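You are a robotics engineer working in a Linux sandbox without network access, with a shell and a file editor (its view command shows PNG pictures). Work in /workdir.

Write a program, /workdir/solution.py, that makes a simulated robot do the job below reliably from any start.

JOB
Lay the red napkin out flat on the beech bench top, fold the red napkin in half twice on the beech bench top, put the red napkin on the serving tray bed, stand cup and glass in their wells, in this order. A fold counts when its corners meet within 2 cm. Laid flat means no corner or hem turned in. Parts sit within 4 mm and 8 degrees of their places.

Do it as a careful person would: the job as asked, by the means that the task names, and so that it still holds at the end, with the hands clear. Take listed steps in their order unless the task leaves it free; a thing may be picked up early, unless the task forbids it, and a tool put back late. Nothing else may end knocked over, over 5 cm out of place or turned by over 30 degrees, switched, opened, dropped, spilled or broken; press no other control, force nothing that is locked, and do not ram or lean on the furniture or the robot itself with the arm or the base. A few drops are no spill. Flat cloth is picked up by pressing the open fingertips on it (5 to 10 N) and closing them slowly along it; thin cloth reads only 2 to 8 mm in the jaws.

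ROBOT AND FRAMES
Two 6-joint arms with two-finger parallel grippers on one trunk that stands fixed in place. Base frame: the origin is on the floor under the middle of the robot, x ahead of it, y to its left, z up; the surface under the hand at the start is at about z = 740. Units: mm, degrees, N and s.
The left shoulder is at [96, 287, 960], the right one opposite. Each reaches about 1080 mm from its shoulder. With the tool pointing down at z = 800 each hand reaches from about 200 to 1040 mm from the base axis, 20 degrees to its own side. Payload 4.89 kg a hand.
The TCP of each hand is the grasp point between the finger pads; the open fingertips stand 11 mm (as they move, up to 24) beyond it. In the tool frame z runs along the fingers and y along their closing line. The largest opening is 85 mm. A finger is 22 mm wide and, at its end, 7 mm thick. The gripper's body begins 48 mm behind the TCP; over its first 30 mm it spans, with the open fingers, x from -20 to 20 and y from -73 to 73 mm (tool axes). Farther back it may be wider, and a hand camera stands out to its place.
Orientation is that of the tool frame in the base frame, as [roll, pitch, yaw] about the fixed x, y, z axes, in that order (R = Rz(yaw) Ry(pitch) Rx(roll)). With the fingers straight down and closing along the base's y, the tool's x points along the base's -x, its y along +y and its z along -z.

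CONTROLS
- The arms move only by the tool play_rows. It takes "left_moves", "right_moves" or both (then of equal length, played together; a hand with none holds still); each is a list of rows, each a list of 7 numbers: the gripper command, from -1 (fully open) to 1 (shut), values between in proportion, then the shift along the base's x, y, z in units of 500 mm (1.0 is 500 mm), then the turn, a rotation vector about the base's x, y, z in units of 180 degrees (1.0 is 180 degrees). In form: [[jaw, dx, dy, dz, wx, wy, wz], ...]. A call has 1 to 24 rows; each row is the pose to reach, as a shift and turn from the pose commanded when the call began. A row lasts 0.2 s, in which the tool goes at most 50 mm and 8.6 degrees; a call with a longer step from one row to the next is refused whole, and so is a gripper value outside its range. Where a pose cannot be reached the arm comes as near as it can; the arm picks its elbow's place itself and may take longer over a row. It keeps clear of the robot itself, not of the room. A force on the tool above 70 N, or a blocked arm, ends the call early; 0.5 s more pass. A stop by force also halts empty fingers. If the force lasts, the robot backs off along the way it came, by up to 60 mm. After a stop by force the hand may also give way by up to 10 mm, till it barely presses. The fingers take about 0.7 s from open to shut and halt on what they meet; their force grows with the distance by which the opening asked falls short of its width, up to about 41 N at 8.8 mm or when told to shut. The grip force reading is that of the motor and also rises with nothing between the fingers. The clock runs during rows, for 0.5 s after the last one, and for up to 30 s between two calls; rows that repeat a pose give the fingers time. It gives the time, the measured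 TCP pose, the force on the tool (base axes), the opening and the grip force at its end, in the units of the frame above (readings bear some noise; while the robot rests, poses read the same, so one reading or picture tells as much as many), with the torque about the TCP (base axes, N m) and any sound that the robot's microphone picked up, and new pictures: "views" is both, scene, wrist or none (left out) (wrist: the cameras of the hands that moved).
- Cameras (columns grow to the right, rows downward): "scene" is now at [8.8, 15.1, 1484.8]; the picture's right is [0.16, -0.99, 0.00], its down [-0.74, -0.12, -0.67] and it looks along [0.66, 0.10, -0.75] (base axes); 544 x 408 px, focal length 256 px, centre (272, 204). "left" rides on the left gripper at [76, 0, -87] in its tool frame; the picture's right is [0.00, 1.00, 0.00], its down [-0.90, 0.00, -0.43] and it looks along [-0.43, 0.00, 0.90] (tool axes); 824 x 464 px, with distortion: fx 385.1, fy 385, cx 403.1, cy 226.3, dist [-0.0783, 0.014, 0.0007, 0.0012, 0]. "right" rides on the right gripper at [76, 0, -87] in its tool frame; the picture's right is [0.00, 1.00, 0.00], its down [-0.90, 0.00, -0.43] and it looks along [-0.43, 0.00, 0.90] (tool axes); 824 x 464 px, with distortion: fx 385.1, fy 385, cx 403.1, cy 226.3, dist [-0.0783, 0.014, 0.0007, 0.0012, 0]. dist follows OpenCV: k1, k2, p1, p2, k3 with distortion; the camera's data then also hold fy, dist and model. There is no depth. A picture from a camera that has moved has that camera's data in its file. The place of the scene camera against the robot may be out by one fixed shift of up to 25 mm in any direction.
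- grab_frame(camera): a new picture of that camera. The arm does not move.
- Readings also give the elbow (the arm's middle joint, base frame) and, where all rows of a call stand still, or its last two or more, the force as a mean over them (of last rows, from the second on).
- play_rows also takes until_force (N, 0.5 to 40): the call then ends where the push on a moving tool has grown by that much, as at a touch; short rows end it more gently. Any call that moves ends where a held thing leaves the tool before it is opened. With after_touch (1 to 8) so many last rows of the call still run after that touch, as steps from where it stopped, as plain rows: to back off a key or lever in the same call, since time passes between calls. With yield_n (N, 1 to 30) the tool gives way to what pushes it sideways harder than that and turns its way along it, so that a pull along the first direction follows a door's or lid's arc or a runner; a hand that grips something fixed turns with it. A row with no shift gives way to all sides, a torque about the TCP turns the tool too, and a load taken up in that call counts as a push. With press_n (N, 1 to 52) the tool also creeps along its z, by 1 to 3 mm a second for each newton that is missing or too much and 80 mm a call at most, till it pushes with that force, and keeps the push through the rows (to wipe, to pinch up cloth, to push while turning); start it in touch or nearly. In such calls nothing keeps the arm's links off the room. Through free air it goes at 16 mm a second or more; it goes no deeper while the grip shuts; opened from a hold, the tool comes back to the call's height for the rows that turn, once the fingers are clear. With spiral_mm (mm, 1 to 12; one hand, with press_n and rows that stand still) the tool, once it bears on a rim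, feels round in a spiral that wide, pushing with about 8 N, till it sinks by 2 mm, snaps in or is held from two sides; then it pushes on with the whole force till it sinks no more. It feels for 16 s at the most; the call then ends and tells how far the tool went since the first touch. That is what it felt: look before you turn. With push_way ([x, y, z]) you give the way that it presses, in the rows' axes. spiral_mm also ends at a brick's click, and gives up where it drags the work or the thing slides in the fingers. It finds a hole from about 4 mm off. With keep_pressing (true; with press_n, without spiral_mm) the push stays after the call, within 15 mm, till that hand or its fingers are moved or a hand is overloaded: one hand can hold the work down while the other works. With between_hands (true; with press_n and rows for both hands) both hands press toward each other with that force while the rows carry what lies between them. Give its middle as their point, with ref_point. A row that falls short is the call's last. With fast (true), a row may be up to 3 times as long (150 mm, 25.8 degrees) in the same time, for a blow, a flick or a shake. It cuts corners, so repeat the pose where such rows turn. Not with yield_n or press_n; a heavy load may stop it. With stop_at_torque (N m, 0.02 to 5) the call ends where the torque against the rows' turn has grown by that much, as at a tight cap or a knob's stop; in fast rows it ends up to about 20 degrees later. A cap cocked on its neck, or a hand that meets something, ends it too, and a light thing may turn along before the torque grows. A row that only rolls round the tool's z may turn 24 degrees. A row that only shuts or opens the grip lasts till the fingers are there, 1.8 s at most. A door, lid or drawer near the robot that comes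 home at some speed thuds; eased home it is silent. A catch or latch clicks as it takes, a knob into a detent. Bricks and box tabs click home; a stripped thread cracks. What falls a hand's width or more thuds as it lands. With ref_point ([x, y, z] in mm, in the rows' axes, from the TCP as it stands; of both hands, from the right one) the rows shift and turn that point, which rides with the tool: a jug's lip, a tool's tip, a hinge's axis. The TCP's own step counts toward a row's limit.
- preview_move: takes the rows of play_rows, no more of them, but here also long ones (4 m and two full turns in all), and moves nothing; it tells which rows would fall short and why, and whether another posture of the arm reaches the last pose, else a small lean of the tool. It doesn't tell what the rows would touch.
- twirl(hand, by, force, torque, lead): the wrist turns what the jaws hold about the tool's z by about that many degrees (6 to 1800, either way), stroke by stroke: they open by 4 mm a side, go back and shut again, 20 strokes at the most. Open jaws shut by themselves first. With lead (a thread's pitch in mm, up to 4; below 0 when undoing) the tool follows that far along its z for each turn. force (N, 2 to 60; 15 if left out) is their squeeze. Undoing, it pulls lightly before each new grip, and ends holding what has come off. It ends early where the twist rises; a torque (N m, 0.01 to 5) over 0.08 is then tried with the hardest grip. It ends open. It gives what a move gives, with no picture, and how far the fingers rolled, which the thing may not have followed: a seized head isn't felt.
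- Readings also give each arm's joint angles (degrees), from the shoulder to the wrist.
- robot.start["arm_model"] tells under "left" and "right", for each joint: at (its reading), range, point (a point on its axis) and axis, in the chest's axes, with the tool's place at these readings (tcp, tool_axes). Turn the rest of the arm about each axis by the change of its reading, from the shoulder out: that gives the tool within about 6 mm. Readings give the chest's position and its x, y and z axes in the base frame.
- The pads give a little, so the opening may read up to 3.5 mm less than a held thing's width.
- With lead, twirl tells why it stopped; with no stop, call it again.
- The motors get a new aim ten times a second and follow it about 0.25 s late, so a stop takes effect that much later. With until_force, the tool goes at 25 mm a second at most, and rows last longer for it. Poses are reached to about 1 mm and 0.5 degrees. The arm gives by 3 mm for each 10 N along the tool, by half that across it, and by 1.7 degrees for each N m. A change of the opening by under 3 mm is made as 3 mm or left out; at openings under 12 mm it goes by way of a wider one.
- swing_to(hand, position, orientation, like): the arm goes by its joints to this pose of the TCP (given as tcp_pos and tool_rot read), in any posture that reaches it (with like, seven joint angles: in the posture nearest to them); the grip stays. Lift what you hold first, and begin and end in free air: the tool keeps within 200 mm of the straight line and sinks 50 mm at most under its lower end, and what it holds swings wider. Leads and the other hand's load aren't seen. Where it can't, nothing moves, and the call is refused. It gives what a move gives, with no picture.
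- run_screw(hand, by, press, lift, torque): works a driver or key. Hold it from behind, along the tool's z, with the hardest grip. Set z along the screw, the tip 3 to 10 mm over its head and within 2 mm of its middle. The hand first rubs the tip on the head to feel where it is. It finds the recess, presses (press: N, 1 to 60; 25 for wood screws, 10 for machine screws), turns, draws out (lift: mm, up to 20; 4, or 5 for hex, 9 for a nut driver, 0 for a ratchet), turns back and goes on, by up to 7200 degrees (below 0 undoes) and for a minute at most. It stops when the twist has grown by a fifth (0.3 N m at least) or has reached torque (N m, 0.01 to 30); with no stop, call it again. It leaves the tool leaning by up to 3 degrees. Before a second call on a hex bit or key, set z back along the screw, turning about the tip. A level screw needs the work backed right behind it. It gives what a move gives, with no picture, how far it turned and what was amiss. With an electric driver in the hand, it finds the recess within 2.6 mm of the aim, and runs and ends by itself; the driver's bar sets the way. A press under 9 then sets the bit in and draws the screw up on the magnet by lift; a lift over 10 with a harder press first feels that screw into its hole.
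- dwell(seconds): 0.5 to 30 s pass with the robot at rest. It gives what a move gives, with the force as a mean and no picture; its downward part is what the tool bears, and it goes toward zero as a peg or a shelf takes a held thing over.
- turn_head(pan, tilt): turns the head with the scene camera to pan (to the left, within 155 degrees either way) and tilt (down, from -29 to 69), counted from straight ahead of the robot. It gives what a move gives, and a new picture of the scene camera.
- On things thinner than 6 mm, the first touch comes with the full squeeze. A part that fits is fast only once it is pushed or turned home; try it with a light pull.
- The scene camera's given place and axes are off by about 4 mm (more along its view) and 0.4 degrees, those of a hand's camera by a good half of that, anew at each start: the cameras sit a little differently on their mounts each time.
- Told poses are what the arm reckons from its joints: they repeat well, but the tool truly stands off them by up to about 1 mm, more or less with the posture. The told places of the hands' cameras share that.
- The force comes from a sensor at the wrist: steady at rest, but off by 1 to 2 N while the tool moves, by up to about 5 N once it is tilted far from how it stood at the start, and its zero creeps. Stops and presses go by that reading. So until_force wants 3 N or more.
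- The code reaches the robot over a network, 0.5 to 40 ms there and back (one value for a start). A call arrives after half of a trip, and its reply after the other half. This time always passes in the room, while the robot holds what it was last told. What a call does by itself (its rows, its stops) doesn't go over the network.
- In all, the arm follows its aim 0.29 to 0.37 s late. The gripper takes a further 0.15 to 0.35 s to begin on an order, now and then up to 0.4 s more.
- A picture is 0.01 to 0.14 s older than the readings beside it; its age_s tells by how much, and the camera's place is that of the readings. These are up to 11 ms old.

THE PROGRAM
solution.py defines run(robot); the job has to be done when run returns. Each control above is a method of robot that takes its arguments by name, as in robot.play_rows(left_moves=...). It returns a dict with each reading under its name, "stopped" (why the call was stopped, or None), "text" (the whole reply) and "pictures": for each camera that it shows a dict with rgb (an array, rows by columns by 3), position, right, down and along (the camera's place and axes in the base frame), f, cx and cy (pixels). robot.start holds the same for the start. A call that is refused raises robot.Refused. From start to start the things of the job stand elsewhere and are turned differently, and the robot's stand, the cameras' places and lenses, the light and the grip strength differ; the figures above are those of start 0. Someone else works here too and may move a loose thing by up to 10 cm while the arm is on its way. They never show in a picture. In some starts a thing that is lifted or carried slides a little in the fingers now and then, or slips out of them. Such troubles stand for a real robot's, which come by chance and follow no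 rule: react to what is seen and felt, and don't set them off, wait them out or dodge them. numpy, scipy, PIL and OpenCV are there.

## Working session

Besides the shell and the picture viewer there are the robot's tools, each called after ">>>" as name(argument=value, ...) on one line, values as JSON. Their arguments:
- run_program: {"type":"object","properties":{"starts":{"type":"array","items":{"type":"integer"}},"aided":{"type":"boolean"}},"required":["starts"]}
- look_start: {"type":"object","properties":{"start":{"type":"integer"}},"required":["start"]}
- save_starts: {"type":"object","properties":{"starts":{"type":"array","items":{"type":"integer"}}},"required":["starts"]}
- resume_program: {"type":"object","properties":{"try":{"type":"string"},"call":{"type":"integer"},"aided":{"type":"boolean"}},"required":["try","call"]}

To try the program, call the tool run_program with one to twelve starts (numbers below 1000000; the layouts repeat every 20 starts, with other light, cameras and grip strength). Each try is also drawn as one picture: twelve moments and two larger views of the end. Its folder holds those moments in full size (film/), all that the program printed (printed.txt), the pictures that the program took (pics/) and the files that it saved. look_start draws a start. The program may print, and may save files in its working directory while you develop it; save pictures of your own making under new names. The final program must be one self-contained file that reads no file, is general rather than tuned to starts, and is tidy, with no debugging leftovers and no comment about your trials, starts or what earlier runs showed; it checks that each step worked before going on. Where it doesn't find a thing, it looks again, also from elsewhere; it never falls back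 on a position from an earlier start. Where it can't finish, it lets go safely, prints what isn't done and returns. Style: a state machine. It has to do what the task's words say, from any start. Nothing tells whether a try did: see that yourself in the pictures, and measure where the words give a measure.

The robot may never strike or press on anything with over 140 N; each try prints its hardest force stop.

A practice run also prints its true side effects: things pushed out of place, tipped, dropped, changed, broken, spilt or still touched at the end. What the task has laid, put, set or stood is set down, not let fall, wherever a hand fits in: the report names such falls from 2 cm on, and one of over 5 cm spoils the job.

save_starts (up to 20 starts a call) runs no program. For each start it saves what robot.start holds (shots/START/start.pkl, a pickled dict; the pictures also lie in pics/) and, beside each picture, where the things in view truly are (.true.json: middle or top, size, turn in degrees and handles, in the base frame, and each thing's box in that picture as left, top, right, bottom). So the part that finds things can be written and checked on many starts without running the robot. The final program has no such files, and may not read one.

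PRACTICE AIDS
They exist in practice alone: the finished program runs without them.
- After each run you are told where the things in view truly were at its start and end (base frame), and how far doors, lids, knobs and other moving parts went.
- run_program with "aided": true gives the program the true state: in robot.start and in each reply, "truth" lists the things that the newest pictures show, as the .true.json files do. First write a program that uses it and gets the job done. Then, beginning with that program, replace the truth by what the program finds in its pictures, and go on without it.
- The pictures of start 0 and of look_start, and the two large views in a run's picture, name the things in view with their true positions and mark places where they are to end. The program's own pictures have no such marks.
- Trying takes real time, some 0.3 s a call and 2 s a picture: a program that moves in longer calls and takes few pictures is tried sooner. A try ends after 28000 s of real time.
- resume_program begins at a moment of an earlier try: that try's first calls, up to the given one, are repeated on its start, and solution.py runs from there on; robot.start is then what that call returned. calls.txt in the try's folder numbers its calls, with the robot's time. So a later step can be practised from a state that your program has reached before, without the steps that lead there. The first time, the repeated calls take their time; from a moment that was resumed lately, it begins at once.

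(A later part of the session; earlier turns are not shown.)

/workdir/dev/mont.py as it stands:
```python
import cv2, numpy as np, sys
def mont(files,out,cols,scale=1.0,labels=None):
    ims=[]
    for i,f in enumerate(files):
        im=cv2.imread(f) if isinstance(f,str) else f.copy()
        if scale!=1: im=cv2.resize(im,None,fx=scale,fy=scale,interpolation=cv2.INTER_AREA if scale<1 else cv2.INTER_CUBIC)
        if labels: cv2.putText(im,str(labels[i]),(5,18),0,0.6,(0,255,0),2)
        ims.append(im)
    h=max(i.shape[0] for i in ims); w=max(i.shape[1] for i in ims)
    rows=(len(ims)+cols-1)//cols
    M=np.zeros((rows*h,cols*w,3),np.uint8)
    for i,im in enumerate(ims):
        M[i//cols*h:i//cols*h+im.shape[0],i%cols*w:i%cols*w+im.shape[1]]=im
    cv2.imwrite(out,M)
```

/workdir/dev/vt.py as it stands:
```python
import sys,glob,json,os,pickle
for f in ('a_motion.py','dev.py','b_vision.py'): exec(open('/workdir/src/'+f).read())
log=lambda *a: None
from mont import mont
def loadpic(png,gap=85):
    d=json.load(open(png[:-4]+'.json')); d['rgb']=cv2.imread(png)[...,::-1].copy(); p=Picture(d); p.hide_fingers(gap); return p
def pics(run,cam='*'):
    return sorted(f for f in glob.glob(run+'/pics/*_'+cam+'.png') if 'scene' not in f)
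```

View /workdir/dev/m.png

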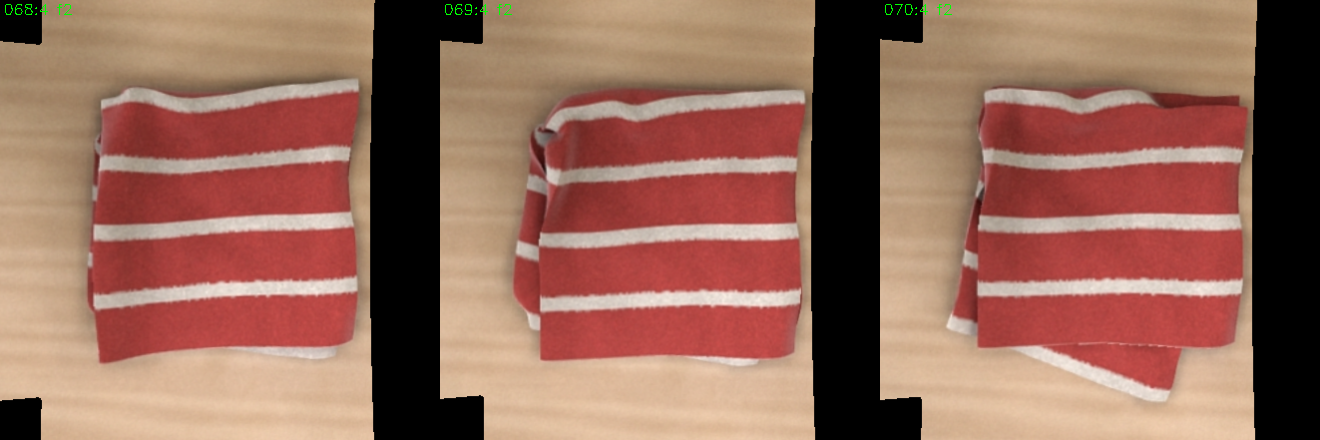

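```bash
cd /workdir/dev; python3 sm.py 053; python3 sm.py 051
```

```text
1 T567.4: [0.36] TIP (2.8) t260 (1.6) t336 (1.6/1.6) t399 (5.2/1.6) SL t273 (0.8/1.6) CO !nocloth [0.25] TIP (2.8) t232 (2.8) t335 (2.8/7.6) t344 (2.4/2.8) t352 (2.4/2.4) t336 (2.4/2.4) t328 (2.4/8.4) t444 (2.0/8.0) SL t300 (2.0/8.4) CO
2 T472.4: [0.37] TIP (3.6) t405 (1.6/2.0) SL t304 (0.4/2.0) !nocloth [0.89 s293 b6 d18 x41] RE (2.0/2.0) [0.96 s343 b3 d14 x25] SQ [1.01 s352 b6 d15 x10] SW [1.00 s354 b6 d15 x10] SQ [1.01 s350 b4 d14 x11] SQ [1.01 s351 b5 d14 x11] F1 (3.2/2.4) <1 16.8 17.8> F2 (7.6/5.2) <2 15.6 16.4 32.5> TOW (2.4) [-5.8 5.2] turn -9.557029112166205 <D 13.5 16.3 30.> V [-0.5 0.6] V [0.3 0.3] V
3 T459.2: [0.36] TIP (2.0) t466 (2.0/2.0) SL t316 (2.0/2.0) CO [0.87 s297 b5 d6 x2] RE (2.0/2.3) [1.00 s347 b8 d15 x27] SW [1.00 s348 b9 d16 x30] RE (2.0/2.3) [1.01 s339 b8 d12 x27] SW [1.01 s334 b5 d12 x28] SQ [1.02 s349 b4 d14 x5] F1 (2.0/2.0) <1 15.8 32.9> F2 (5.9/2.3) <2 15.3 29. 68.3> TOW (3.1) [-0.3 12.4] turn -1.2007872765441903 <D 16.2 25.6 65.6> V [ 1.2 -0.1] V [-0.4 -0. ] V
5 T506.1: [0.36] TIP (5.7) t406 (2.4/2.1) SL t312 (0.0/2.1) !nocloth [0.68] RE (2.4/2.4) [0.95 s342 b5 d20 x34] RE (3.6/3.9) [0.98 s341 b10 d16 x23] SW [0.99 s344 b6 d16 x24] SQ [1.00 s352 b6 d16 x8] SQ [1.01 s352 b7 d17 x6] F1 (5.1/2.1) <1 30. 37.8> F2 (8.1/3.6) <2 22.2 22.5 49.6> TOW (3.6) [-2.8 13.8] turn -6.795251638204562 <D 10.9 26.7 57.6> V [0.3 0.1] V [ 0.4 -0.2] V
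6 T572.2: !hasmoved !itwas !otherarm [0.37] TIP (1.9) t400 (1.6/1.9) t332 (1.6/2.5) t342 (4.7/2.5) t389 (1.9/0.0) !nocloth [0.32] TIP (9.3) t333 (3.7/9.3) t308 (3.1/3.1) t378 (1.9/3.1) t361 (1.9/1.9) t372 (1.9/1.9) t388 (1.9/1.6) SL t257 (1.9/2.5) CO
8 T562.6: [0.37] TIP (5.7) t283 (3.6) t418 (1.6/2.1) SL t287 (1.6/2.1) CO [0.82] RE (7.3/2.3) !slip [0.64] RE (2.3/10.9) [0.81] RE (3.6/6.8) !slip [0.80] RE (2.3/4.7) [0.99 s336 b17 d14 x2] SW [1.00 s338 b24 d17 x7] TIP (0.0/2.1) t383 (3.6/2.1) t338 (2.1/4.4) t394 (6.0/2.1) SL t243 (2.3/2.1) CO
9 T564.6: [0.36] TIP (2.4) t220 (3.2) t287 (1.9) t322 (1.9/1.9) !nocloth [0.39] TIP (1.9) t374 (0.3/1.9) !nocloth [0.32] TIP (3.2) t206 (2.4) t304 (2.4/2.4) t290 (2.9) t321 (2.9/1.9) t391 (3.5/1.9) SL t375 (1.6/1.9) CO [0.45] TIP (1.9)
11 T555.7: !hasmoved !itwas [0.36] TIP (7.4) t268 (2.3) t422 (2.3/2.0) SL t263 (2.3/6.2) CO [0.86 s277 b14 d10 x34] RE (2.3/2.3) [1.00 s341 b8 d12 x12] SW [1.00 s345 b6 d15 x13] SQ [1.01 s347 b9 d41 x5] RE (4.3/7.4) [1.01 s345 b9 d14 x3] SW [1.01 s342 b7 d14 x3] F1 (4.3/2.0) <1 26.6 34.> F2 (2.7/5.5) <2 6.3 16.1 42.2> TOW (8.2) [41.4 -6.4] turn -18.59012839013127 <D 6.8 15.1 38.3> V [-0.2 0.1] V [-1.2 -0.2] V
13 T287.9: !otherarm [0.37] TIP (2.0) t460 (5.6/2.0) SL t310 (3.2/2.0) CO [0.94 s303 b10 d16 x6] RE (2.0/2.4) [1.01 s343 b8 d15 x38] SW !allround !otherarm !otherarm !otherarm
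14 T473.5: !slip !slip [0.36] TIP (0.0) !nocloth [0.36] TIP (1.6) t505 (2.9/1.6) SL t347 (3.6/0.8) CO [0.99 s340 b11 d19 x18] RE (2.0/2.0) [1.01 s350 b11 d18 x29] RE (2.0/6.0) [1.00 s343 b3 d12 x21] SQ [1.03 s354 b5 d14 x6] F1 (2.3/2.0) <1 6.8 30.2> F2 (2.9/6.0) <2 15.8 19.8 39.3> TOW !thetray <2 15.8 19.8 39.3> TOW !thetray
16 T479.1: [0.37] TIP (2.1) t423 (5.5/2.1) SL t275 (7.6/2.1) CO [0.87 s294 b13 d6 x50] RE (2.1/2.1) [1.01 s345 b8 d12 x11] SW [1.00 s343 b8 d11 x10] RE (2.5/2.1) [1.02 s345 b5 d10 x9] SW [1.02 s335 b6 d11 x15] SQ [1.04 s353 b5 d11 x3] F1 (2.1/2.1) <1 13.9 33.8> F2 (2.9/6.5) <2 2.2 11.7 25.6> TOW (2.5) [5.5 6.5] turn 2.7699511359037103 <D 2.2 12.1 28.3> V [0.7 0.8] V [-0.3 -0. ] V
18 T563.6: [0.38] TIP (2.9) t385 (2.4/2.4) t301 (2.4/2.0) t351 (4.4/2.0) t376 (2.0/1.5) t398 (3.3/1.5) SL t311 (0.0/1.5) !nocloth [0.32] TIP (5.3) t368 (4.8/1.5) t336 (2.4/0.0) !nocloth [0.38] TIP (0.0) !nocloth [0.38] TIP (2.0) t275 (0.9) t392 (0.9/6.8) SL !slip
0 T534.5: [0.37] TIP (3.5) t284 (2.0) t418 (2.0/2.0) SL t302 (1.5/1.5) CO [0.72] RE !hasmoved [0.73] RE !hasmoved [0.73] RE !hasmoved [0.73] RE !hasmoved [0.73] TIP (1.5) t379 (3.5/1.5) t333 (3.3/3.3) t320 (2.0/2.4) t437 (2.0/2.0) SL t312 (2.0/2.0) CO
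2 T520.5: !slip [0.36] TIP (7.2) t467 (2.0/1.6) SL t285 (1.6/1.6) CO [0.58] TIP (1.6) t442 (2.4/1.6) SL t269 (2.0/1.6) CO [0.61] TIP (9.6) t366 (8.0/7.2) t447 (7.6/6.8) SL t306 (1.6/2.0) CO [0.66] RE (1.6/9.6) [0.91 s316 b12 d12 x31] RE !hasmoved [0.91 s314 b11 d17 x27] RE !hasmoved [0.91 s313 b10 d16 x27] RE
3 T444.4: [0.36] TIP (3.5) t260 (6.6) t380 (2.3/2.0) SL t307 (2.3/3.9) CO [0.64] RE (5.5/2.7) [0.94 s321 b4 d9 x5] RE (2.0/3.5) [0.99 s337 b5 d11 x16] SQ [1.01 s343 b6 d15 x0] F1 (3.5/2.7) <1 5.7 9.8> F2 !hasmoved <1 5.7 9.8> F2 !hasmoved <1 5.7 9.8> F2 !hasmoved <1 5.7 9.8> F2 !hasmoved <1 5.7 9.8> F2 !hasmoved
4 T522.4: [0.37] TIP (6.7) t445 (5.5/1.9) SL t294 (1.9/1.9) CO [0.85 s300 b5 d26 x26] RE (1.9/2.2) [1.01 s342 b15 d16 x26] RE !hasmoved [1.01 s344 b19 d19 x12] RE !hasmoved [1.00 s344 b19 d17 x14] RE !hasmoved [1.01 s345 b18 d18 x14] TIP (1.9) t385 (6.7/1.9) t374 (3.0/3.0) t356 (8.5/3.0) t407 (8.5/10.7) SL t295 (8.5/1.9) CO [0.78] RE !hasmoved
5 T521.7: [0.36] TIP (6.9) t426 (2.4/2.1) SL t308 (2.1/2.1) CO [0.82] RE (2.1/2.4) [0.99 s340 b17 d19 x15] RE (3.6/2.1) [1.00 s323 b4 d17 x10] RE !hasmoved [1.00 s343 b14 d17 x13] RE !hasmoved [1.00 s342 b14 d16 x14] TIP (1.5) t434 (6.9/1.5) SL !slip [0.39] TIP (2.1) t334 (2.4/1.5) t402 (2.4/2.1) SL t292 (2.1/1.5) CO [0.73] RE
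7 T522.1: [0.36] TIP (2.9) t246 (3.6) t412 (1.2/2.9) SL t286 (1.2/1.7) CO [0.70] RE !hasmoved [0.71] RE (1.9/2.9) [0.94 s307 b5 d4 x7] RE !hasmoved [0.95 s309 b3 d5 x10] RE !hasmoved [0.95 s309 b3 d5 x10] TIP (1.7) t393 (1.9/1.7) t416 (1.9/1.9) SL t310 (1.7/1.7) CO [0.86 s296 b6 d12 x8] RE (1.7/1.9) [0.98 s334 b9 d14 x16] RE !hasmoved
8 T398.0: [0.37] TIP (3.6) t291 (2.1) t439 (2.1/2.1) SL t317 (2.1/1.6) CO [0.90 s296 b14 d23 x40] RE !hasmoved [0.91 s292 b14 d21 x35] RE !hasmoved [0.91 s293 b13 d22 x33] RE !hasmoved [0.91 s293 b13 d21 x36] RE !hasmoved [0.91 s292 b13 d22 x34] TIP (1.6) t438 (0.8/1.6) SL !nocloth
9 T100.0: !FORCE !FORCE !FORCE !FORCE !FORCE
10 T523.9: [0.37] TIP (7.3) t429 (4.4/2.1) SL t158 !withinreach [0.34] TIP (2.9) t309 (6.5/2.9) t268 (2.9) t290 (3.6) t314 (2.9/2.1) t382 (6.0/2.1) SL t268 (6.5/2.1) CO !slip [0.62] TIP (6.0) t294 (8.1)
12 T507.1: [0.37] TIP (0.7) t461 (2.4/0.7) SL t302 (2.0/0.7) CO [0.90 s296 b3 d12 x38] RE !hasmoved [0.91 s297 b3 d12 x37] RE !hasmoved [0.91 s297 b4 d12 x37] RE !hasmoved [0.91 s297 b4 d13 x37] RE !hasmoved [0.90 s297 b3 d12 x36] TIP (5.4) t363 (2.4/2.4) t367 (2.0/2.4) t392 (2.0/2.4) SL t245 (2.0/2.0) CO [0.67] RE (6.5/8.8) [0.98 s343 b26 d20 x4] RE !hasmoved
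15 T518.7: [0.38] TIP (2.8) t425 (2.5/2.8) SL t271 (2.0/2.8) CO [0.83] RE !hasmoved [0.84] RE !hasmoved [0.83] RE !hasmoved [0.83] RE !hasmoved [0.83] TIP (2.8) t369 (2.8/2.5) t339 (2.0/4.0) t271 (7.2) t393 (2.8/2.5) SL t225 (2.8/4.0) CO [0.67] RE !hasmoved
17 T295.6: !hasmoved !itwas [0.36] TIP (2.0) t444 (4.8/2.0) SL t301 (2.0/2.0) CO [0.81] RE !hasmoved [0.81] RE !hasmoved [0.81] RE !hasmoved
```

```bash
cd /workdir/dev; python3 sn.py 053 inspected 3:1 8:1 11:1 13:1 14:2 16:1 9:3 2:1; cp m.png m1.png; python3 sn.py 051 inspected 0:1 2:1 3:1 4:1 5:1 7:1 12:1 15:1; python3 -c "
import cv2,numpy as np
cv2.imwrite('m.png',np.vstack([cv2.imread('m1.png'),cv2.imread('m.png')]))"
```

```text
(no output)
```

View /workdir/dev/m.png

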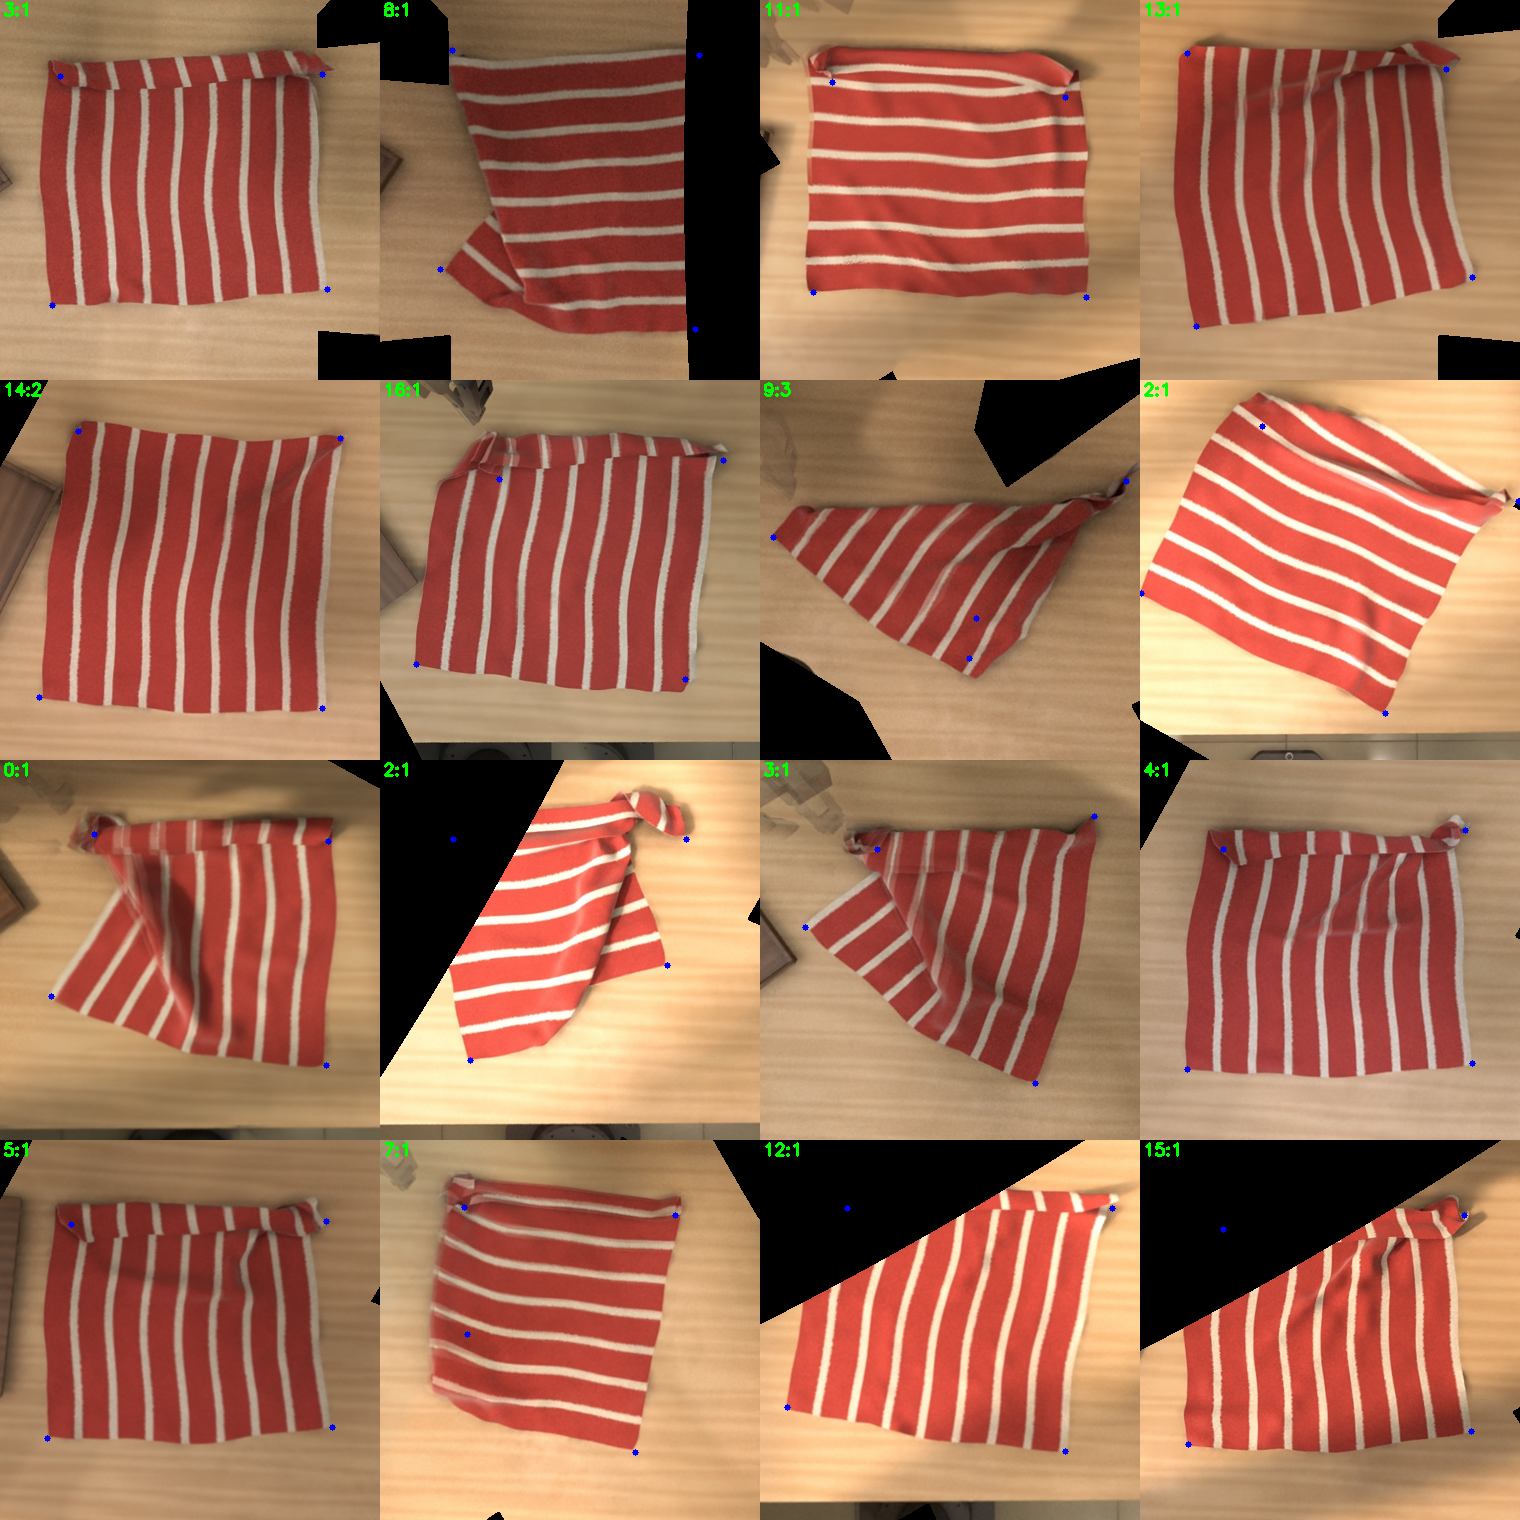

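```bash
cd /workdir; for d in $(ls -d runs/0[0-4]*_start*); do v=$(grep -h "^variant" $d/log.txt 2>/dev/null | cut -c9-120); [ -n "$v" ] && echo "$(basename $d) $v"; done | grep -v '{}' | head -120; cat src/x_p1.py src/x_p2.py
```

```text
009_start9 {'k': 'edge', 'inset': 12, 'along': 18, 'gap': 40, 'roll': 0} 17:58:45
010_start9 {'k': 'diag', 'inset': 24, 'gap': 70} 17:59:47
011_start9 {'k': 'edge', 'inset': 36, 'along': 18, 'gap': 60, 'roll': 0} 18:00:55
012_start109 {'f': {'gap': 30, 'inset': 20, 'tin': 33, 'tilt': 48}, 'p': {'inset': 12, 'gap': 40, 'roll': 0}} 18:04:53
012_start129 {'f': {'gap': 20, 'inset': 13, 'tin': 24, 'tilt': 35}, 'p': {'inset': 12, 'gap': 40, 'roll': 3}} 18:04:16
012_start149 {'f': {'gap': 24, 'inset': 6, 'tin': 18, 'tilt': 35}, 'p': {'inset': 25, 'along': 25, 'gap': 84, 'diag': 1}} 18:
012_start169 {'f': {'gap': 30, 'inset': 20, 'tin': 33, 'tilt': 35, 'sweep': 1}, 'p': {'inset': 22, 'gap': 60, 'roll': 3}} 18:
012_start189 {'f': {'gap': 24, 'inset': 6, 'tin': 18, 'tilt': 35}, 'p': {'inset': 22, 'gap': 60, 'roll': 3}} 18:04:16
012_start209 {'f': {'gap': 30, 'inset': 12, 'along': 22, 'tin': 20, 'tilt': 60, 'par': 1}, 'p': {'inset': 50, 'gap': 84, 'rol
012_start229 {'f': {'gap': 20, 'inset': 13, 'tin': 24, 'tilt': 35}, 'p': {'inset': 50, 'gap': 84, 'roll': 0, 'force': 10}} 18
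012_start29 {'f': {'gap': 30, 'inset': 20, 'tin': 33, 'tilt': 35}, 'p': {'inset': 38, 'gap': 60, 'roll': 0, 'force': 10}} 18
012_start49 {'f': {'gap': 30, 'inset': 12, 'along': 22, 'tin': 20, 'tilt': 60, 'par': 1}, 'p': {'inset': 12, 'gap': 40, 'rol
012_start69 {'f': {'gap': 30, 'inset': 20, 'tin': 33, 'tilt': 35}, 'p': {'inset': 12, 'gap': 40, 'roll': 0}} 18:04:14
012_start89 {'f': {'gap': 30, 'inset': 20, 'tin': 33, 'tilt': 35, 'sweep': 1}, 'p': {'inset': 25, 'along': 25, 'gap': 84, 'd
012_start9 {'f': {'gap': 30, 'inset': 20, 'tin': 33, 'tilt': 48}, 'p': {'inset': 38, 'gap': 60, 'roll': 0, 'force': 10}} 18
013_start9 {'inset': 14, 'gap': 40, 'force': 8, 'dir': 1, 'back': 0, 'tilt': 0} 18:20:02
014_start9 {'inset': 14, 'gap': 60, 'force': 10, 'dir': -1, 'back': 0, 'tilt': 30} 18:21:41
015_start9 {'hands': 1, 'at': 70, 'gap': 70, 'force': 10, 'dir': 1, 'tilt': 20} 18:25:17
016_start9 {'d1': 1, 'bias1': 0, 'd2': -1, 'bias2': 0, 'gap2': 60, 'tilt': 25}
017_start9 {'d1': 1, 'bias1': 0, 'd2': -1, 'bias2': 0, 'gap2': 60, 'tilt': 25}
018_start9 {'tests': [{'inset': 16, 'gap': 60, 'force': 10, 'gs': [[60, 50, 40], [30, 20], [0, 0]]}, {'inset': 16, 'gap': 6
019_start9 {'tests': [{'at': [22, 22], 'by': [0, -12], 'force': 0, 'z': 4}, {'at': [22, 22], 'by': [-12, 0], 'force': 2}, {
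020_start9 {'d1': 1, 'bias1': 0, 'd2': -1, 'bias2': 0, 'gap2': 44, 'in2': 24, 'tilt': 25, 'dwell': 6, 'shake': [['z', 70, [
022_start9 {'ina': 18, 'inb': 26, 'd2': -1, 'gap2': 44, 'tilt': 25}
023_start9 {'ina': 18, 'inb': 26, 'd2': -1, 'gap2': 44, 'tilt': 25, 'path': [[30, 190, 0], [170, 125, 0], [280, 28, 1], [30
024_start9 {'ina': 18, 'inb': 26, 'd2': 1, 'gap2': 44, 'tilt': 25, 'path': [[30, 190, 0], [170, 125, 0], [280, 28, 1], [305
025_start9 {'ina': 18, 'inb': 24, 'd2': -1, 'gap2': 36, 'tilt': 25, 'path': [[30, 190, 0], [170, 125, 0], [280, 28, 1], [30
026_start9 {'ina': 18, 'inb': 26, 'd2': -1, 'gap2': 44, 'tilt': 25, 'path': [[30, 190, 0.6], [170, 125, 0.6], [280, 28, 1],
027_start9 {'ina': 18, 'inb': 24, 'd2': -1, 'gap2': 40, 'tilt': 25, 'path': [[30, 190, 0.6], [170, 125, 0.6], [280, 28, 1],
028_start9 {'d1': 1, 'tilt': 20, 'path': [[30, 190, 0], [130, 135, 0], [245, 28, 1], [270, 10, 1]], 'stretch': [5, 5, 4, 3]
029_start9 {'d1': -1, 'tilt': 20, 'path': [[30, 190, 0], [130, 135, 0], [245, 28, 1], [270, 10, 1]], 'stretch': [5, 5, 4, 3
030_start9 {'d1': 1, 'tilt': 20, 'path': [[30, 190, 0], [100, 140, 0], [205, 28, 1], [230, 10, 1]], 'pulls': [10, 8]}
031_start9 {'d1': 1, 'tilt': 20, 'path': [[30, 190, 0], [100, 140, 0], [205, 28, 1], [230, 10, 1]]}
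032_start9 {'ina': 18, 'inb': 26, 'd2': -1, 'gap2': 44, 'tilt': 25, 'path': [[30, 190, 0.6], [130, 135, 0.6], [240, 28, 1],
033_start9 {'ina': 14, 'inb': 18, 'd2': -1, 'gap2': 44, 'tilt': 25, 'path': [[30, 190, 0.6], [130, 135, 0.6], [240, 28, 1],
034_start9 {'tests': [[44, 31, 20, 10, 15], [44, 31, 20, 10, 15], [44, 31, 20, 5, 15], [44, 31, 26, 15, 15]]}
035_start9 {'tests': [[72, 45, 20, 10, 15], [72, 45, 20, 10, 15], [72, 45, 20, 5, 15], [60, 45, 20, 10, 15]]}
036_start9 {'tests': [[44, 31, 20, 10, 15], [44, 31, 20, 10, 15], [44, 31, 20, 10, 15], [44, 31, 20, 10, 15], [44, 31, 20, 
037_start9 {'tests': [[72, 45, 20, 10, 15], [72, 45, 20, 10, 15], [72, 45, 20, 10, 15], [72, 45, 20, 10, 15], [60, 45, 20, 
038_start9 {'ina': 18, 'inb': 22, 'd2': -1, 'gap2': 80, 'tilt': 25, 'path': [[30, 190, 0.6], [130, 135, 0.6], [240, 28, 1],
039_start9 {'ina': 18, 'inb': 22, 'd2': -1, 'gap2': 72, 'tilt': 25, 'path': [[30, 190, 0.6], [130, 135, 0.6], [240, 28, 1],
040_start9 {'ina': 18, 'inb': 22, 'd2': -1, 'gap2': 52, 'tilt': 25, 'path': [[30, 190, 0.6], [130, 135, 0.6], [240, 28, 1],
041_start9 {'ina': 18, 'inb': 20, 'd2': -1, 'gap2': 85, 'tilt': 0, 'path': [[30, 190, 0.6], [130, 135, 0.6], [240, 28, 1], 
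042_start9 {'op': 72, 'inb': 20, 'off': 0, 'end': 0}
043_start9 {'op': 72, 'inb': 20, 'off': 4, 'end': 4}
044_start9 {'ina': 18, 'inb': 40, 'd2': -1, 'gap2': 52, 'tilt': 25, 'path': [[30, 190, 0.6], [130, 135, 0.6], [240, 28, 1],
045_start9 {'ina': 18, 'inb': 40, 'd2': -1, 'gap2': 76, 'tilt': 25, 'path': [[30, 190, 0.6], [130, 135, 0.6], [240, 28, 1],
046_start9 {'ina': 18, 'inb': 40, 'd2': -1, 'gap2': 64, 'tilt': 25, 'path': [[30, 190, 0.6], [130, 135, 0.6], [240, 28, 1],
047_start9 {'op': 64, 'tail': 12, 'w': 22, 'hover': 30, 'press': 4}
048_start9 {'in': 12, 'op': 44, 'poses': [[20, 20, 70], [60, 60, 112], [90, 90, 112], [70, 100, 140], [40, 120, 160], [10, 
049_start9 {'inset': 22, 'op': 56, 'lift': 32, 'flip': 1}
def run(robot):
    v=variant(); H=Hands(robot); oc=truth(H,'start')[:,:2]
    A=(oc[1]+oc[2])/2; B=(oc[0]+oc[3])/2; M=(A+B)/2; u=unit(A-B); d=left_of(u)
    H.move({'left':[pose([650,450],200,0)]})
    for t in v['tests']:
        p=pose(M+d*t['inset']+u*t.get('x',0),0,bearing(d),d*t.get('pitch',0)); g=t['gap']
        go(H,{'right':p},80)
        H.move({'right':[at_height(p,4)]},gap=g)
        H.grip(['right'],[g]*6,press_n=t['force'],views='wrist'); show(H,'pressed')
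        for gs in t['gs']:
            H.grip(['right'],gs,press_n=t['force'],views='wrist'); show(H,'closing')
        H.move({'right':[at_height(p,45)]},views='wrist'); show(H,'up')
        H.move({'right':[at_height(p,5)]})
        H.grip(['right'],[0,0,0,0,20,40,g,g],press_n=5)
        H.move({'right':[at_height(p,80)]},views='wrist'); truth(H,'after')
def run(robot):
    v=variant(); H=Hands(robot); oc=truth(H,'start')[:,:2]
    A=(oc[1]+oc[2])/2; B=(oc[0]+oc[3])/2; M=(A+B)/2; u=unit(A-B); d=left_of(u)
    H.move({'left':[pose([650,450],200,0)]})
    for t in v['tests']:
        p=pose(oc[3]+d*t['at'][1]+u*t['at'][0],0,bearing(d)); s=u*t['by'][0]+d*t['by'][1]
        go(H,{'right':p},40)
        H.move({'right':[at_height(p,6)]},gap=0)
        if t['force']:
            H.grip(['right'],[0]*6,press_n=t['force']); show(H,'pressed')
            H.move({'right':[shifted(H.pose('right'),s)]},step=3,press_n=t['force']); show(H,'slid')
        else:
            H.move({'right':[at_height(p,t['z'])]*2}); show(H,'low')
            H.move({'right':[shifted(at_height(p,t['z']),s)]},step=3); show(H,'slid')
        H.move({'right':[at_height(H.pose('right'),40)]}); o=truth(H,str(t))[:,:2]; log('   moved',(o-oc).tolist()); oc=o
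```

```bash
cd /workdir; cat src/x_g2.py src/x_g3.py | head -40; for r in 034 035 036 037; do echo "# $r"; cut -c1-220 runs/${r}_start9/log.txt | head -30; done
```

```text
def looking(xy,height,yaw,back=25.0):
    p=pose(xy,height,yaw,-back*heading(yaw))
    p[:3]-=tool_axes(p)@np.array([76,0,-87-TIP])
    return p
def run(robot):
    v=variant(); H=Hands(robot); oc=truth(H,'start')[:,:2]
    A=(oc[1]+oc[2])/2; B=(oc[0]+oc[3])/2; M=(A+B)/2; u=unit(A-B); d=left_of(u); op=v['op']
    H.move({'right':[looking(M-d*190,70,bearing(d),-45)]},gap=85)
    p=pose(M+d*v['inb']+u*v['off'],0,bearing(-d),-d*10)
    go(H,{'left':p},100); H.move({'left':[at_height(p,5)]},gap=op)
    H.grip(['left'],[op]*5+list(np.arange(op,39,-10)),press_n=10); H.call('grab_frame',camera='right')
    H.grip(['left'],[30,20,20,20],press_n=10); H.call('grab_frame',camera='right')
    H.grip(['left'],[12,12,12],press_n=10); H.call('grab_frame',camera='right'); show(H,'12')
    H.grip(['left'],[v['end']]*6,press_n=10); H.call('grab_frame',camera='right'); show(H,'0'); truth(H,'pinched')
    H.move({'left':[at_height(p,25)]},step=10); H.call('grab_frame',camera='right');  show(H,'25'); truth(H,'25')
    H.move({'left':[at_height(p,60)]},step=10); H.call('grab_frame',camera='right');  show(H,'60'); truth(H,'60')
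def looking(xy,height,yaw,back=25.0):
    p=pose(xy,height,yaw,-back*heading(yaw))
    p[:3]-=tool_axes(p)@np.array([76,0,-87-TIP])
    return p
def run(robot):
    v=variant(); H=Hands(robot); oc=truth(H,'start')[:,:2]
    A=(oc[1]+oc[2])/2; B=(oc[0]+oc[3])/2; u=unit(A-B); d=left_of(u)
    H.move({'right':[looking(B-d*210+u*30,170,bearing(d),-30)]},gap=85)
    p=pose(B+u*22+d*(176-v['in']),0,bearing(u)-180+v.get('yaw',8))
    go(H,{'left':p},100); H.move({'left':[at_height(p,5)]},gap=v['op']); H.picture('left')
    H.grip(['left'],[v['op']]*5+[v['op']-15,0,0,0],press_n=7); show(H,'pinched'); H.picture('left')
    P=H.pose('left')
    for a,b,z in v['poses']:
        H.move({'left':[shifted(at_height(P,z),u*a-d*b)]},step=20); truth(H,str((a,b,z))); H.picture('right')
    show(H,'end')
# 034
variant {'tests': [[44, 31, 20, 10, 15], [44, 31, 20, 10, 15], [44, 31, 20, 5, 15], [44, 31, 26, 15, 15]]}
T start t 132.3 [[483, 44, 741], [842, 73, 743], [845, 69, 743], [493, 38, 743]] open 0.52 top 755.0 pairs [  5.   11.8 362.9]
# 035
variant {'tests': [[72, 45, 20, 10, 15], [72, 45, 20, 10, 15], [72, 45, 20, 5, 15], [60, 45, 20, 10, 15]]}
T start t 132.3 [[483, 44, 741], [842, 73, 743], [845, 69, 743], [493, 38, 743]] open 0.52 top 755.0 pairs [  5.   11.8 362.9]
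# 036
variant {'tests': [[44, 31, 20, 10, 15], [44, 31, 20, 10, 15], [44, 31, 20, 10, 15], [44, 31, 20, 10, 15], [44, 31, 20, 5, 15], [44, 31, 20, 5, 15]]}
T start t 132.3 [[483, 44, 741], [842, 73, 743], [845, 69, 743], [493, 38, 743]] open 0.52 top 755.0 pairs [  5.   11.8 362.9]
(44, 31, 20, 10, 15) l gap 9.9 9.9 z up [ 1. 97.] | offs before [-3.  4.] up [52. 13.] after [9. 6.] z [5. 5.] len 353 316
(44, 31, 20, 10, 15) r gap 5.1 2.9 z up [ 75. 106.] | offs before [-30.  16.] up [ 3. 12.] after [-14.  10.] z [4. 9.] len 329 305
(44, 31, 20, 10, 15) l gap 1.9 1.9 z up [ 6. 96.] | offs before [11.  7.] up [57.  7.] after [12.  0.] z [5. 2.] len 338 293
(44, 31, 20, 10, 15) r gap 8.8 8.3 z up [ 76. 121.] | offs before [-36.  20.] up [-4.  8.] after [-4.  9.] z [1. 8.] len 324 310
(44, 31, 20, 5, 15) l gap 3.2 3.2 z up [ 97. 106.] | offs before [11.  1.] up [ 8. -2.] after [11.  3.] z [1. 1.] len 333 276
(44, 31, 20, 5, 15) r gap 3.5 3.5 z up [ 74. 104.] | offs before [-51.  26.] up [-8.  7.] after [24. 17.] z [1. 1.] len 279 293
# 037
variant {'tests': [[72, 45, 20, 10, 15], [72, 45, 20, 10, 15], [72, 45, 20, 10, 15], [72, 45, 20, 10, 15], [60, 45, 20, 10, 15], [60, 45, 20, 10, 15]]}
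T start t 132.3 [[483, 44, 741], [842, 73, 743], [845, 69, 743], [493, 38, 743]] open 0.52 top 755.0 pairs [  5.   11.8 362.9]
(72, 45, 20, 10, 15) l gap 3.2 3.2 z up [93. 96.] | offs before [-3.  4.] up [-2.  6.] after [-24.   8.] z [1. 1.] len 305 312
(72, 45, 20, 10, 15) r gap 4.8 4.8 z up [ 98. 107.] | offs before [-16.   7.] up [-9.  6.] after [-16.  13.] z [1. 1.] len 315 311
(72, 45, 20, 10, 15) l gap 3.2 3.2 z up [90. 89.] | offs before [-12.  14.] up [-1. 14.] after [-4. 22.] z [1. 1.] len 303 285
(72, 45, 20, 10, 15) r gap 6.7 3.5 z up [ 83. 106.] | offs before [-21.  17.] up [-3. 16.] after [-9. 16.] z [1. 1.] len 300 300
(60, 45, 20, 10, 15) l gap 5.1 3.2 z up [89. 86.] | offs before [-10.  19.] up [ 3. 24.] after [-9. 34.] z [1. 1.] len 284 278
(60, 45, 20, 10, 15) r gap 4.0 4.0 z up [90. 99.] | offs before [-13.  22.] up [14. 11.] after [19. 21.] z [ 1. 10.] len 279 313
```

```bash
cd /workdir/dev; HALF=170 python3 sn.py 053 inspected 1:0 2:0 3:0 5:0 8:0 9:0 14:0 18:0; cat vt.py
```

```text
import sys,glob,json,os,pickle
for f in ('a_motion.py','dev.py','b_vision.py'): exec(open('/workdir/src/'+f).read())
log=lambda *a: None
from mont import mont
def loadpic(png,gap=85):
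    d=json.load(open(png[:-4]+'.json')); d['rgb']=cv2.imread(png)[...,::-1].copy(); p=Picture(d); p.hide_fingers(gap); return p
def pics(run,cam='*'):
    return sorted(f for f in glob.glob(run+'/pics/*_'+cam+'.png') if 'scene' not in f)
```

View /workdir/dev/m.png

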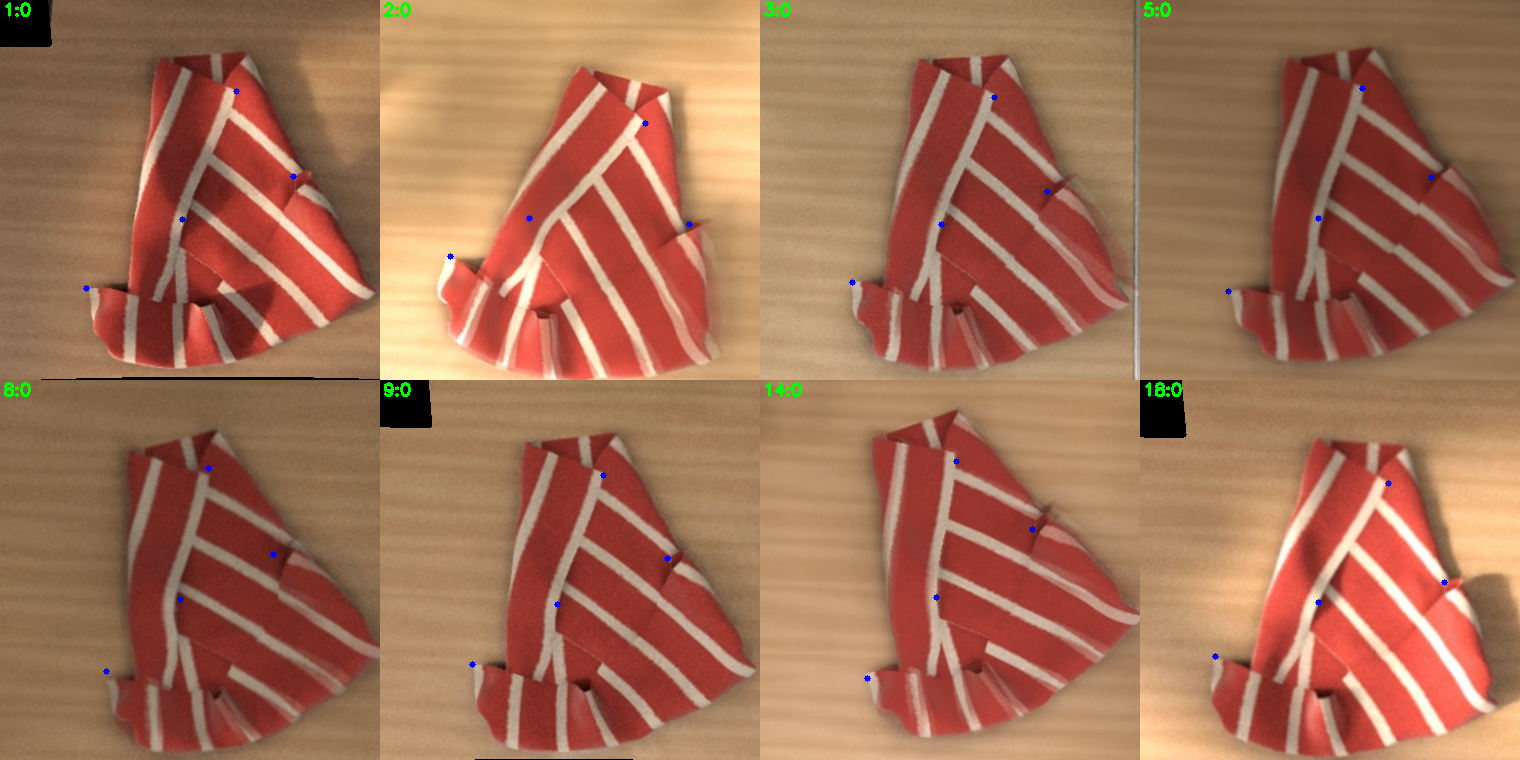

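```bash
cd /workdir; for d in runs/053_start6 runs/053_start13 runs/053_start14 runs/053_start11 runs/051_start10 runs/054_start*; do echo "# $d"; grep -B2 -E "NOT FREE|NO ROUTE|SETBACK" $d/log.txt | cut -c1-420 | head -12; done 2>/dev/null | head -90
```

```text
# runs/053_start6
  circle 28.0 [-0.3  0.6 28.1] round 0.79
  circle 28.0 [-3.8  0.  27.5] round 0.5
SETBACK the cup has moved
--
== clear_workplace 61.2
  circle 28.0 [ 0.9 -0.8 27.6] round 0.32
SETBACK the cup is not where it was
--
  circle 24.3 [ 0.   0.1 25. ] round 1.0
gripped glass t 133.9 | l [502.1, -237.5, 787.7, -44.9, 0.1, 0.1] F[0.2, 0.2, 0.9] gap 50.8 ff 33.4 | r [430.5, -479.6, 1059.9, -0.1, -0.2, 0.2] F[-0.1, 0.4, -0.1] gap 85.2 ff 0.1
NOT FREE {'left': array([771.9, 544.3, 812. ,  -2.8,  -0.2,  -0.2]), 'right': array([ 430.6, -479.6, 1059.9,   -0.1,   -0.2,    0.2])} {'left': [array([772. , 544. , 784. ,  -3.1,   0. ,   0. ])]}
SETBACK the way is out of reach or too near the other arm
# runs/053_start13
  circle 24.3 [-0.3  0.2 24.2] round 1.0
gripped glass t 98.0 | l [453.3, -290.6, 788.7, -45.3, 0.1, -0.0] F[0.5, 0.1, 0.7] gap 51.2 ff 32.3 | r [429.6, -480.7, 1059.5, 0.1, 0.1, 0.2] F[-0.1, 0.0, -0.5] gap 85.3 ff 0.0
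NOT FREE {'left': array([814.3, 588.2, 798.2,   3.9,   0. ,  -0.5]), 'right': array([ 429.7, -480.6, 1059.5,    0.1,    0.1,    0.2])} {'left': [array([814. , 588. , 784. ,   4.1,   0. ,   0. ])]}
SETBACK the way is out of reach or too near the other arm
== recover 112.2
NOT FREE {'left': array([814.3, 588.2, 798.2,   3.9,   0. ,  -0.5]), 'right': array([ 429.7, -480.6, 1059.5,    0.1,    0.1,    0.2])} {'left': [array([814.3, 588.2, 784. ,   3.9,   0. ,  -0.5])]}
NOT FREE {'left': array([814.3, 588.2, 798.2,   3.9,   0. ,  -0.5]), 'right': array([ 429.7, -480.6, 1059.5,    0.1,    0.1,    0.2])} {'left': [array([814.3, 588.2, 784. ,   3.9,   0. ,  -0.5])]}
NOT FREE {'left': array([814.3, 588.2, 798.2,   3.9,   0. ,  -0.5]), 'right': array([ 429.7, -480.6, 1059.5,    0.1,    0.1,    0.2])} {'left': [array([814.3, 588.2, 784. ,   3.9,   0. ,  -0.5])]}
--
== smooth_corners 259.0
== inspect 270.6
SETBACK the napkin's outline was not seen all round
# runs/053_start14
  circle 24.3 [ 0.2 -0.2 25.2] round 1.0
gripped glass t 114.6 | l [424.2, -285.1, 788.1, -59.6, -0.1, -0.1] F[-1.2, 0.3, 1.2] gap 51.2 ff 22.9 | r [430.0, -480.2, 1060.8, 0.1, -0.3, -0.0] F[0.2, 0.1, 0.2] gap 85.2 ff 0.1
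SETBACK stopped: stopped in row 10 (left hand): the held thing left the tool; the commanded pose is now the measured one
--
  circle 24.3 [-0.2  0.5 25.3] round 0.96
gripped glass t 152.6 | l [528.2, 136.9, 787.7, -14.9, 0.2, -0.1] F[-0.2, 0.0, 1.6] gap 50.4 ff 21.0 | r [430.3, -480.3, 1059.6, -0.1, -0.1, 0.1] F[0.1, 0.1, -0.2] gap 85.2 ff 0.0
SETBACK stopped: stopped in row 11 (left hand): the held thing left the tool; the commanded pose is now the measured one
--
== pick_tip 175.9
pinched t 184.3 | l [706.0, 450.6, 1109.2, -0.0, -0.5, 0.3] F[-0.5, -0.2, 0.6] gap 85.2 ff 0.0 | r [664.3, -239.0, 741.8, -31.4, 0.3, -0.1] F[-0.1, -1.8, 9.2] gap 0.0 ff 20.2
SETBACK the right hand has no cloth
--
# runs/053_start11
  circle 28.0 [-0.3  0.3 28.1] round 0.76
  circle 28.0 [-0.8  3.1 26.9] round 0.49
SETBACK the cup has moved
--
== clear_workplace 62.4
  circle 28.0 [ 1.   1.1 28.8] round 0.39
SETBACK the cup is not where it was
# runs/051_start10
T laid t 204.9 [[835, -357, 763], [855, -58, 765], [798, 35, 749], [797, -75, 746]] open 0.32 top 784.0 pairs [ 63.4 110.  394. ]
tail [ 763.5 -214. ] 158
SETBACK no edge of the napkin is within reach
--
== hang_from_corners 452.4
lay [ 682. -182.] 0 False
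SETBACK stopped: stopped in row 5 (left hand): the held thing left the tool; the commanded pose is now the measured one
# runs/054_start15
  circle 24.3 [-0.2  0.2 24.2] round 1.0
gripped glass t 92.6 | l [483.0, -314.1, 789.0, -45.1, 0.0, 0.1] F[-1.0, -1.1, 0.2] gap 51.2 ff 20.1 | r [429.7, -480.6, 1060.0, -0.5, -0.1, 0.5] F[0.1, 0.3, -0.5] gap 85.2 ff 0.1
NOT FREE {'left': array([754. , 591.8, 798. ,   5.5,   0. ,  -0. ]), 'right': array([ 429.9, -480.6, 1059.9,   -0.5,   -0.1,    0.5])} {'left': [array([754. , 592. , 784. ,   5.7,   0. ,   0. ])]}
SETBACK the way is out of reach or too near the other arm
== recover 106.5
NOT FREE {'left': array([754. , 591.8, 798. ,   5.5,   0. ,  -0. ]), 'right': array([ 429.9, -480.6, 1059.9,   -0.5,   -0.1,    0.5])} {'left': [array([754. , 591.8, 784. ,   5.5,   0. ,   0. ])]}
NOT FREE {'left': array([754. , 591.8, 798. ,   5.5,   0. ,  -0. ]), 'right': array([ 429.9, -480.6, 1059.9,   -0.5,   -0.1,    0.5])} {'left': [array([754. , 591.8, 784. ,   5.5,   0. ,   0. ])]}
NOT FREE {'left': array([754. , 591.8, 798. ,   5.5,   0. ,  -0. ]), 'right': array([ 429.9, -480.6, 1059.9,   -0.5,   -0.1,    0.5])} {'left': [array([754. , 591.8, 784. ,   5.5,   0. ,   0. ])]}
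# runs/054_start16
  circle 24.3 [ 0.2  0.1 25.1] round 1.0
  circle 24.3 [ 0.1  0.1 23.8] round 0.26
SETBACK the glass has moved
--
== clear_workplace 97.1
  circle 24.3 [-0.6  0.6 24.9] round 0.29
SETBACK the glass is not where it was
--
Q heap 185 91 125 207 diag 95 93 z [1, 13, 14, 9]
pinched t 171.5 | l [820.2, -89.3, 743.4, -42.6, 6.2, -5.5] F[-0.7, -1.6, 7.8] gap 0.0 ff 28.5 | r [949.0, -206.0, 743.0, 137.2, 6.1, -5.4] F[-2.2, -1.0, 7.7] gap 2.5 ff 35.6
SETBACK the left hand has no cloth END
# runs/054_start19
Q heap 225 113 125 233 diag 116 100 z [1, 17, 13, 9]
pinched t 131.9 | l [755.7, -27.5, 741.4, -43.4, 0.0, -0.4] F[-1.5, -1.2, 7.2] gap 0.0 ff 24.8 | r [902.1, -165.7, 742.2, 136.3, 0.1, -0.1] F[-2.0, -1.0, 7.8] gap 3.0 ff 10.5
SETBACK the left hand has no cloth END
# runs/054_start2
Q heap 217 143 135 212 diag 81 98 z [1, 18, 19, 9]
pinched t 133.5 | l [815.7, -9.0, 741.4, -55.5, 0.0, -0.2] F[-0.9, -1.2, 9.1] gap 0.0 ff 29.9 | r [917.6, -156.8, 742.2, 124.0, -0.1, 0.1] F[-1.5, -0.5, 7.0] gap 4.8 ff 5.4
SETBACK the left hand has no cloth END
# runs/054_start22
Q heap 217 143 135 212 diag 81 98 z [1, 18, 19, 9]
pinched t 131.6 | l [816.7, -8.9, 741.2, -56.1, 0.2, -0.3] F[-1.1, -0.9, 8.2] gap 0.0 ff 27.1 | r [917.1, -156.3, 742.3, 124.3, 0.1, 0.1] F[-1.0, -1.0, 6.7] gap 2.7 ff 14.5
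SETBACK the left hand has no cloth END
# runs/054_start27
Q heap 200 104 122 211 diag 99 103 z [1, 15, 13, 9]
```

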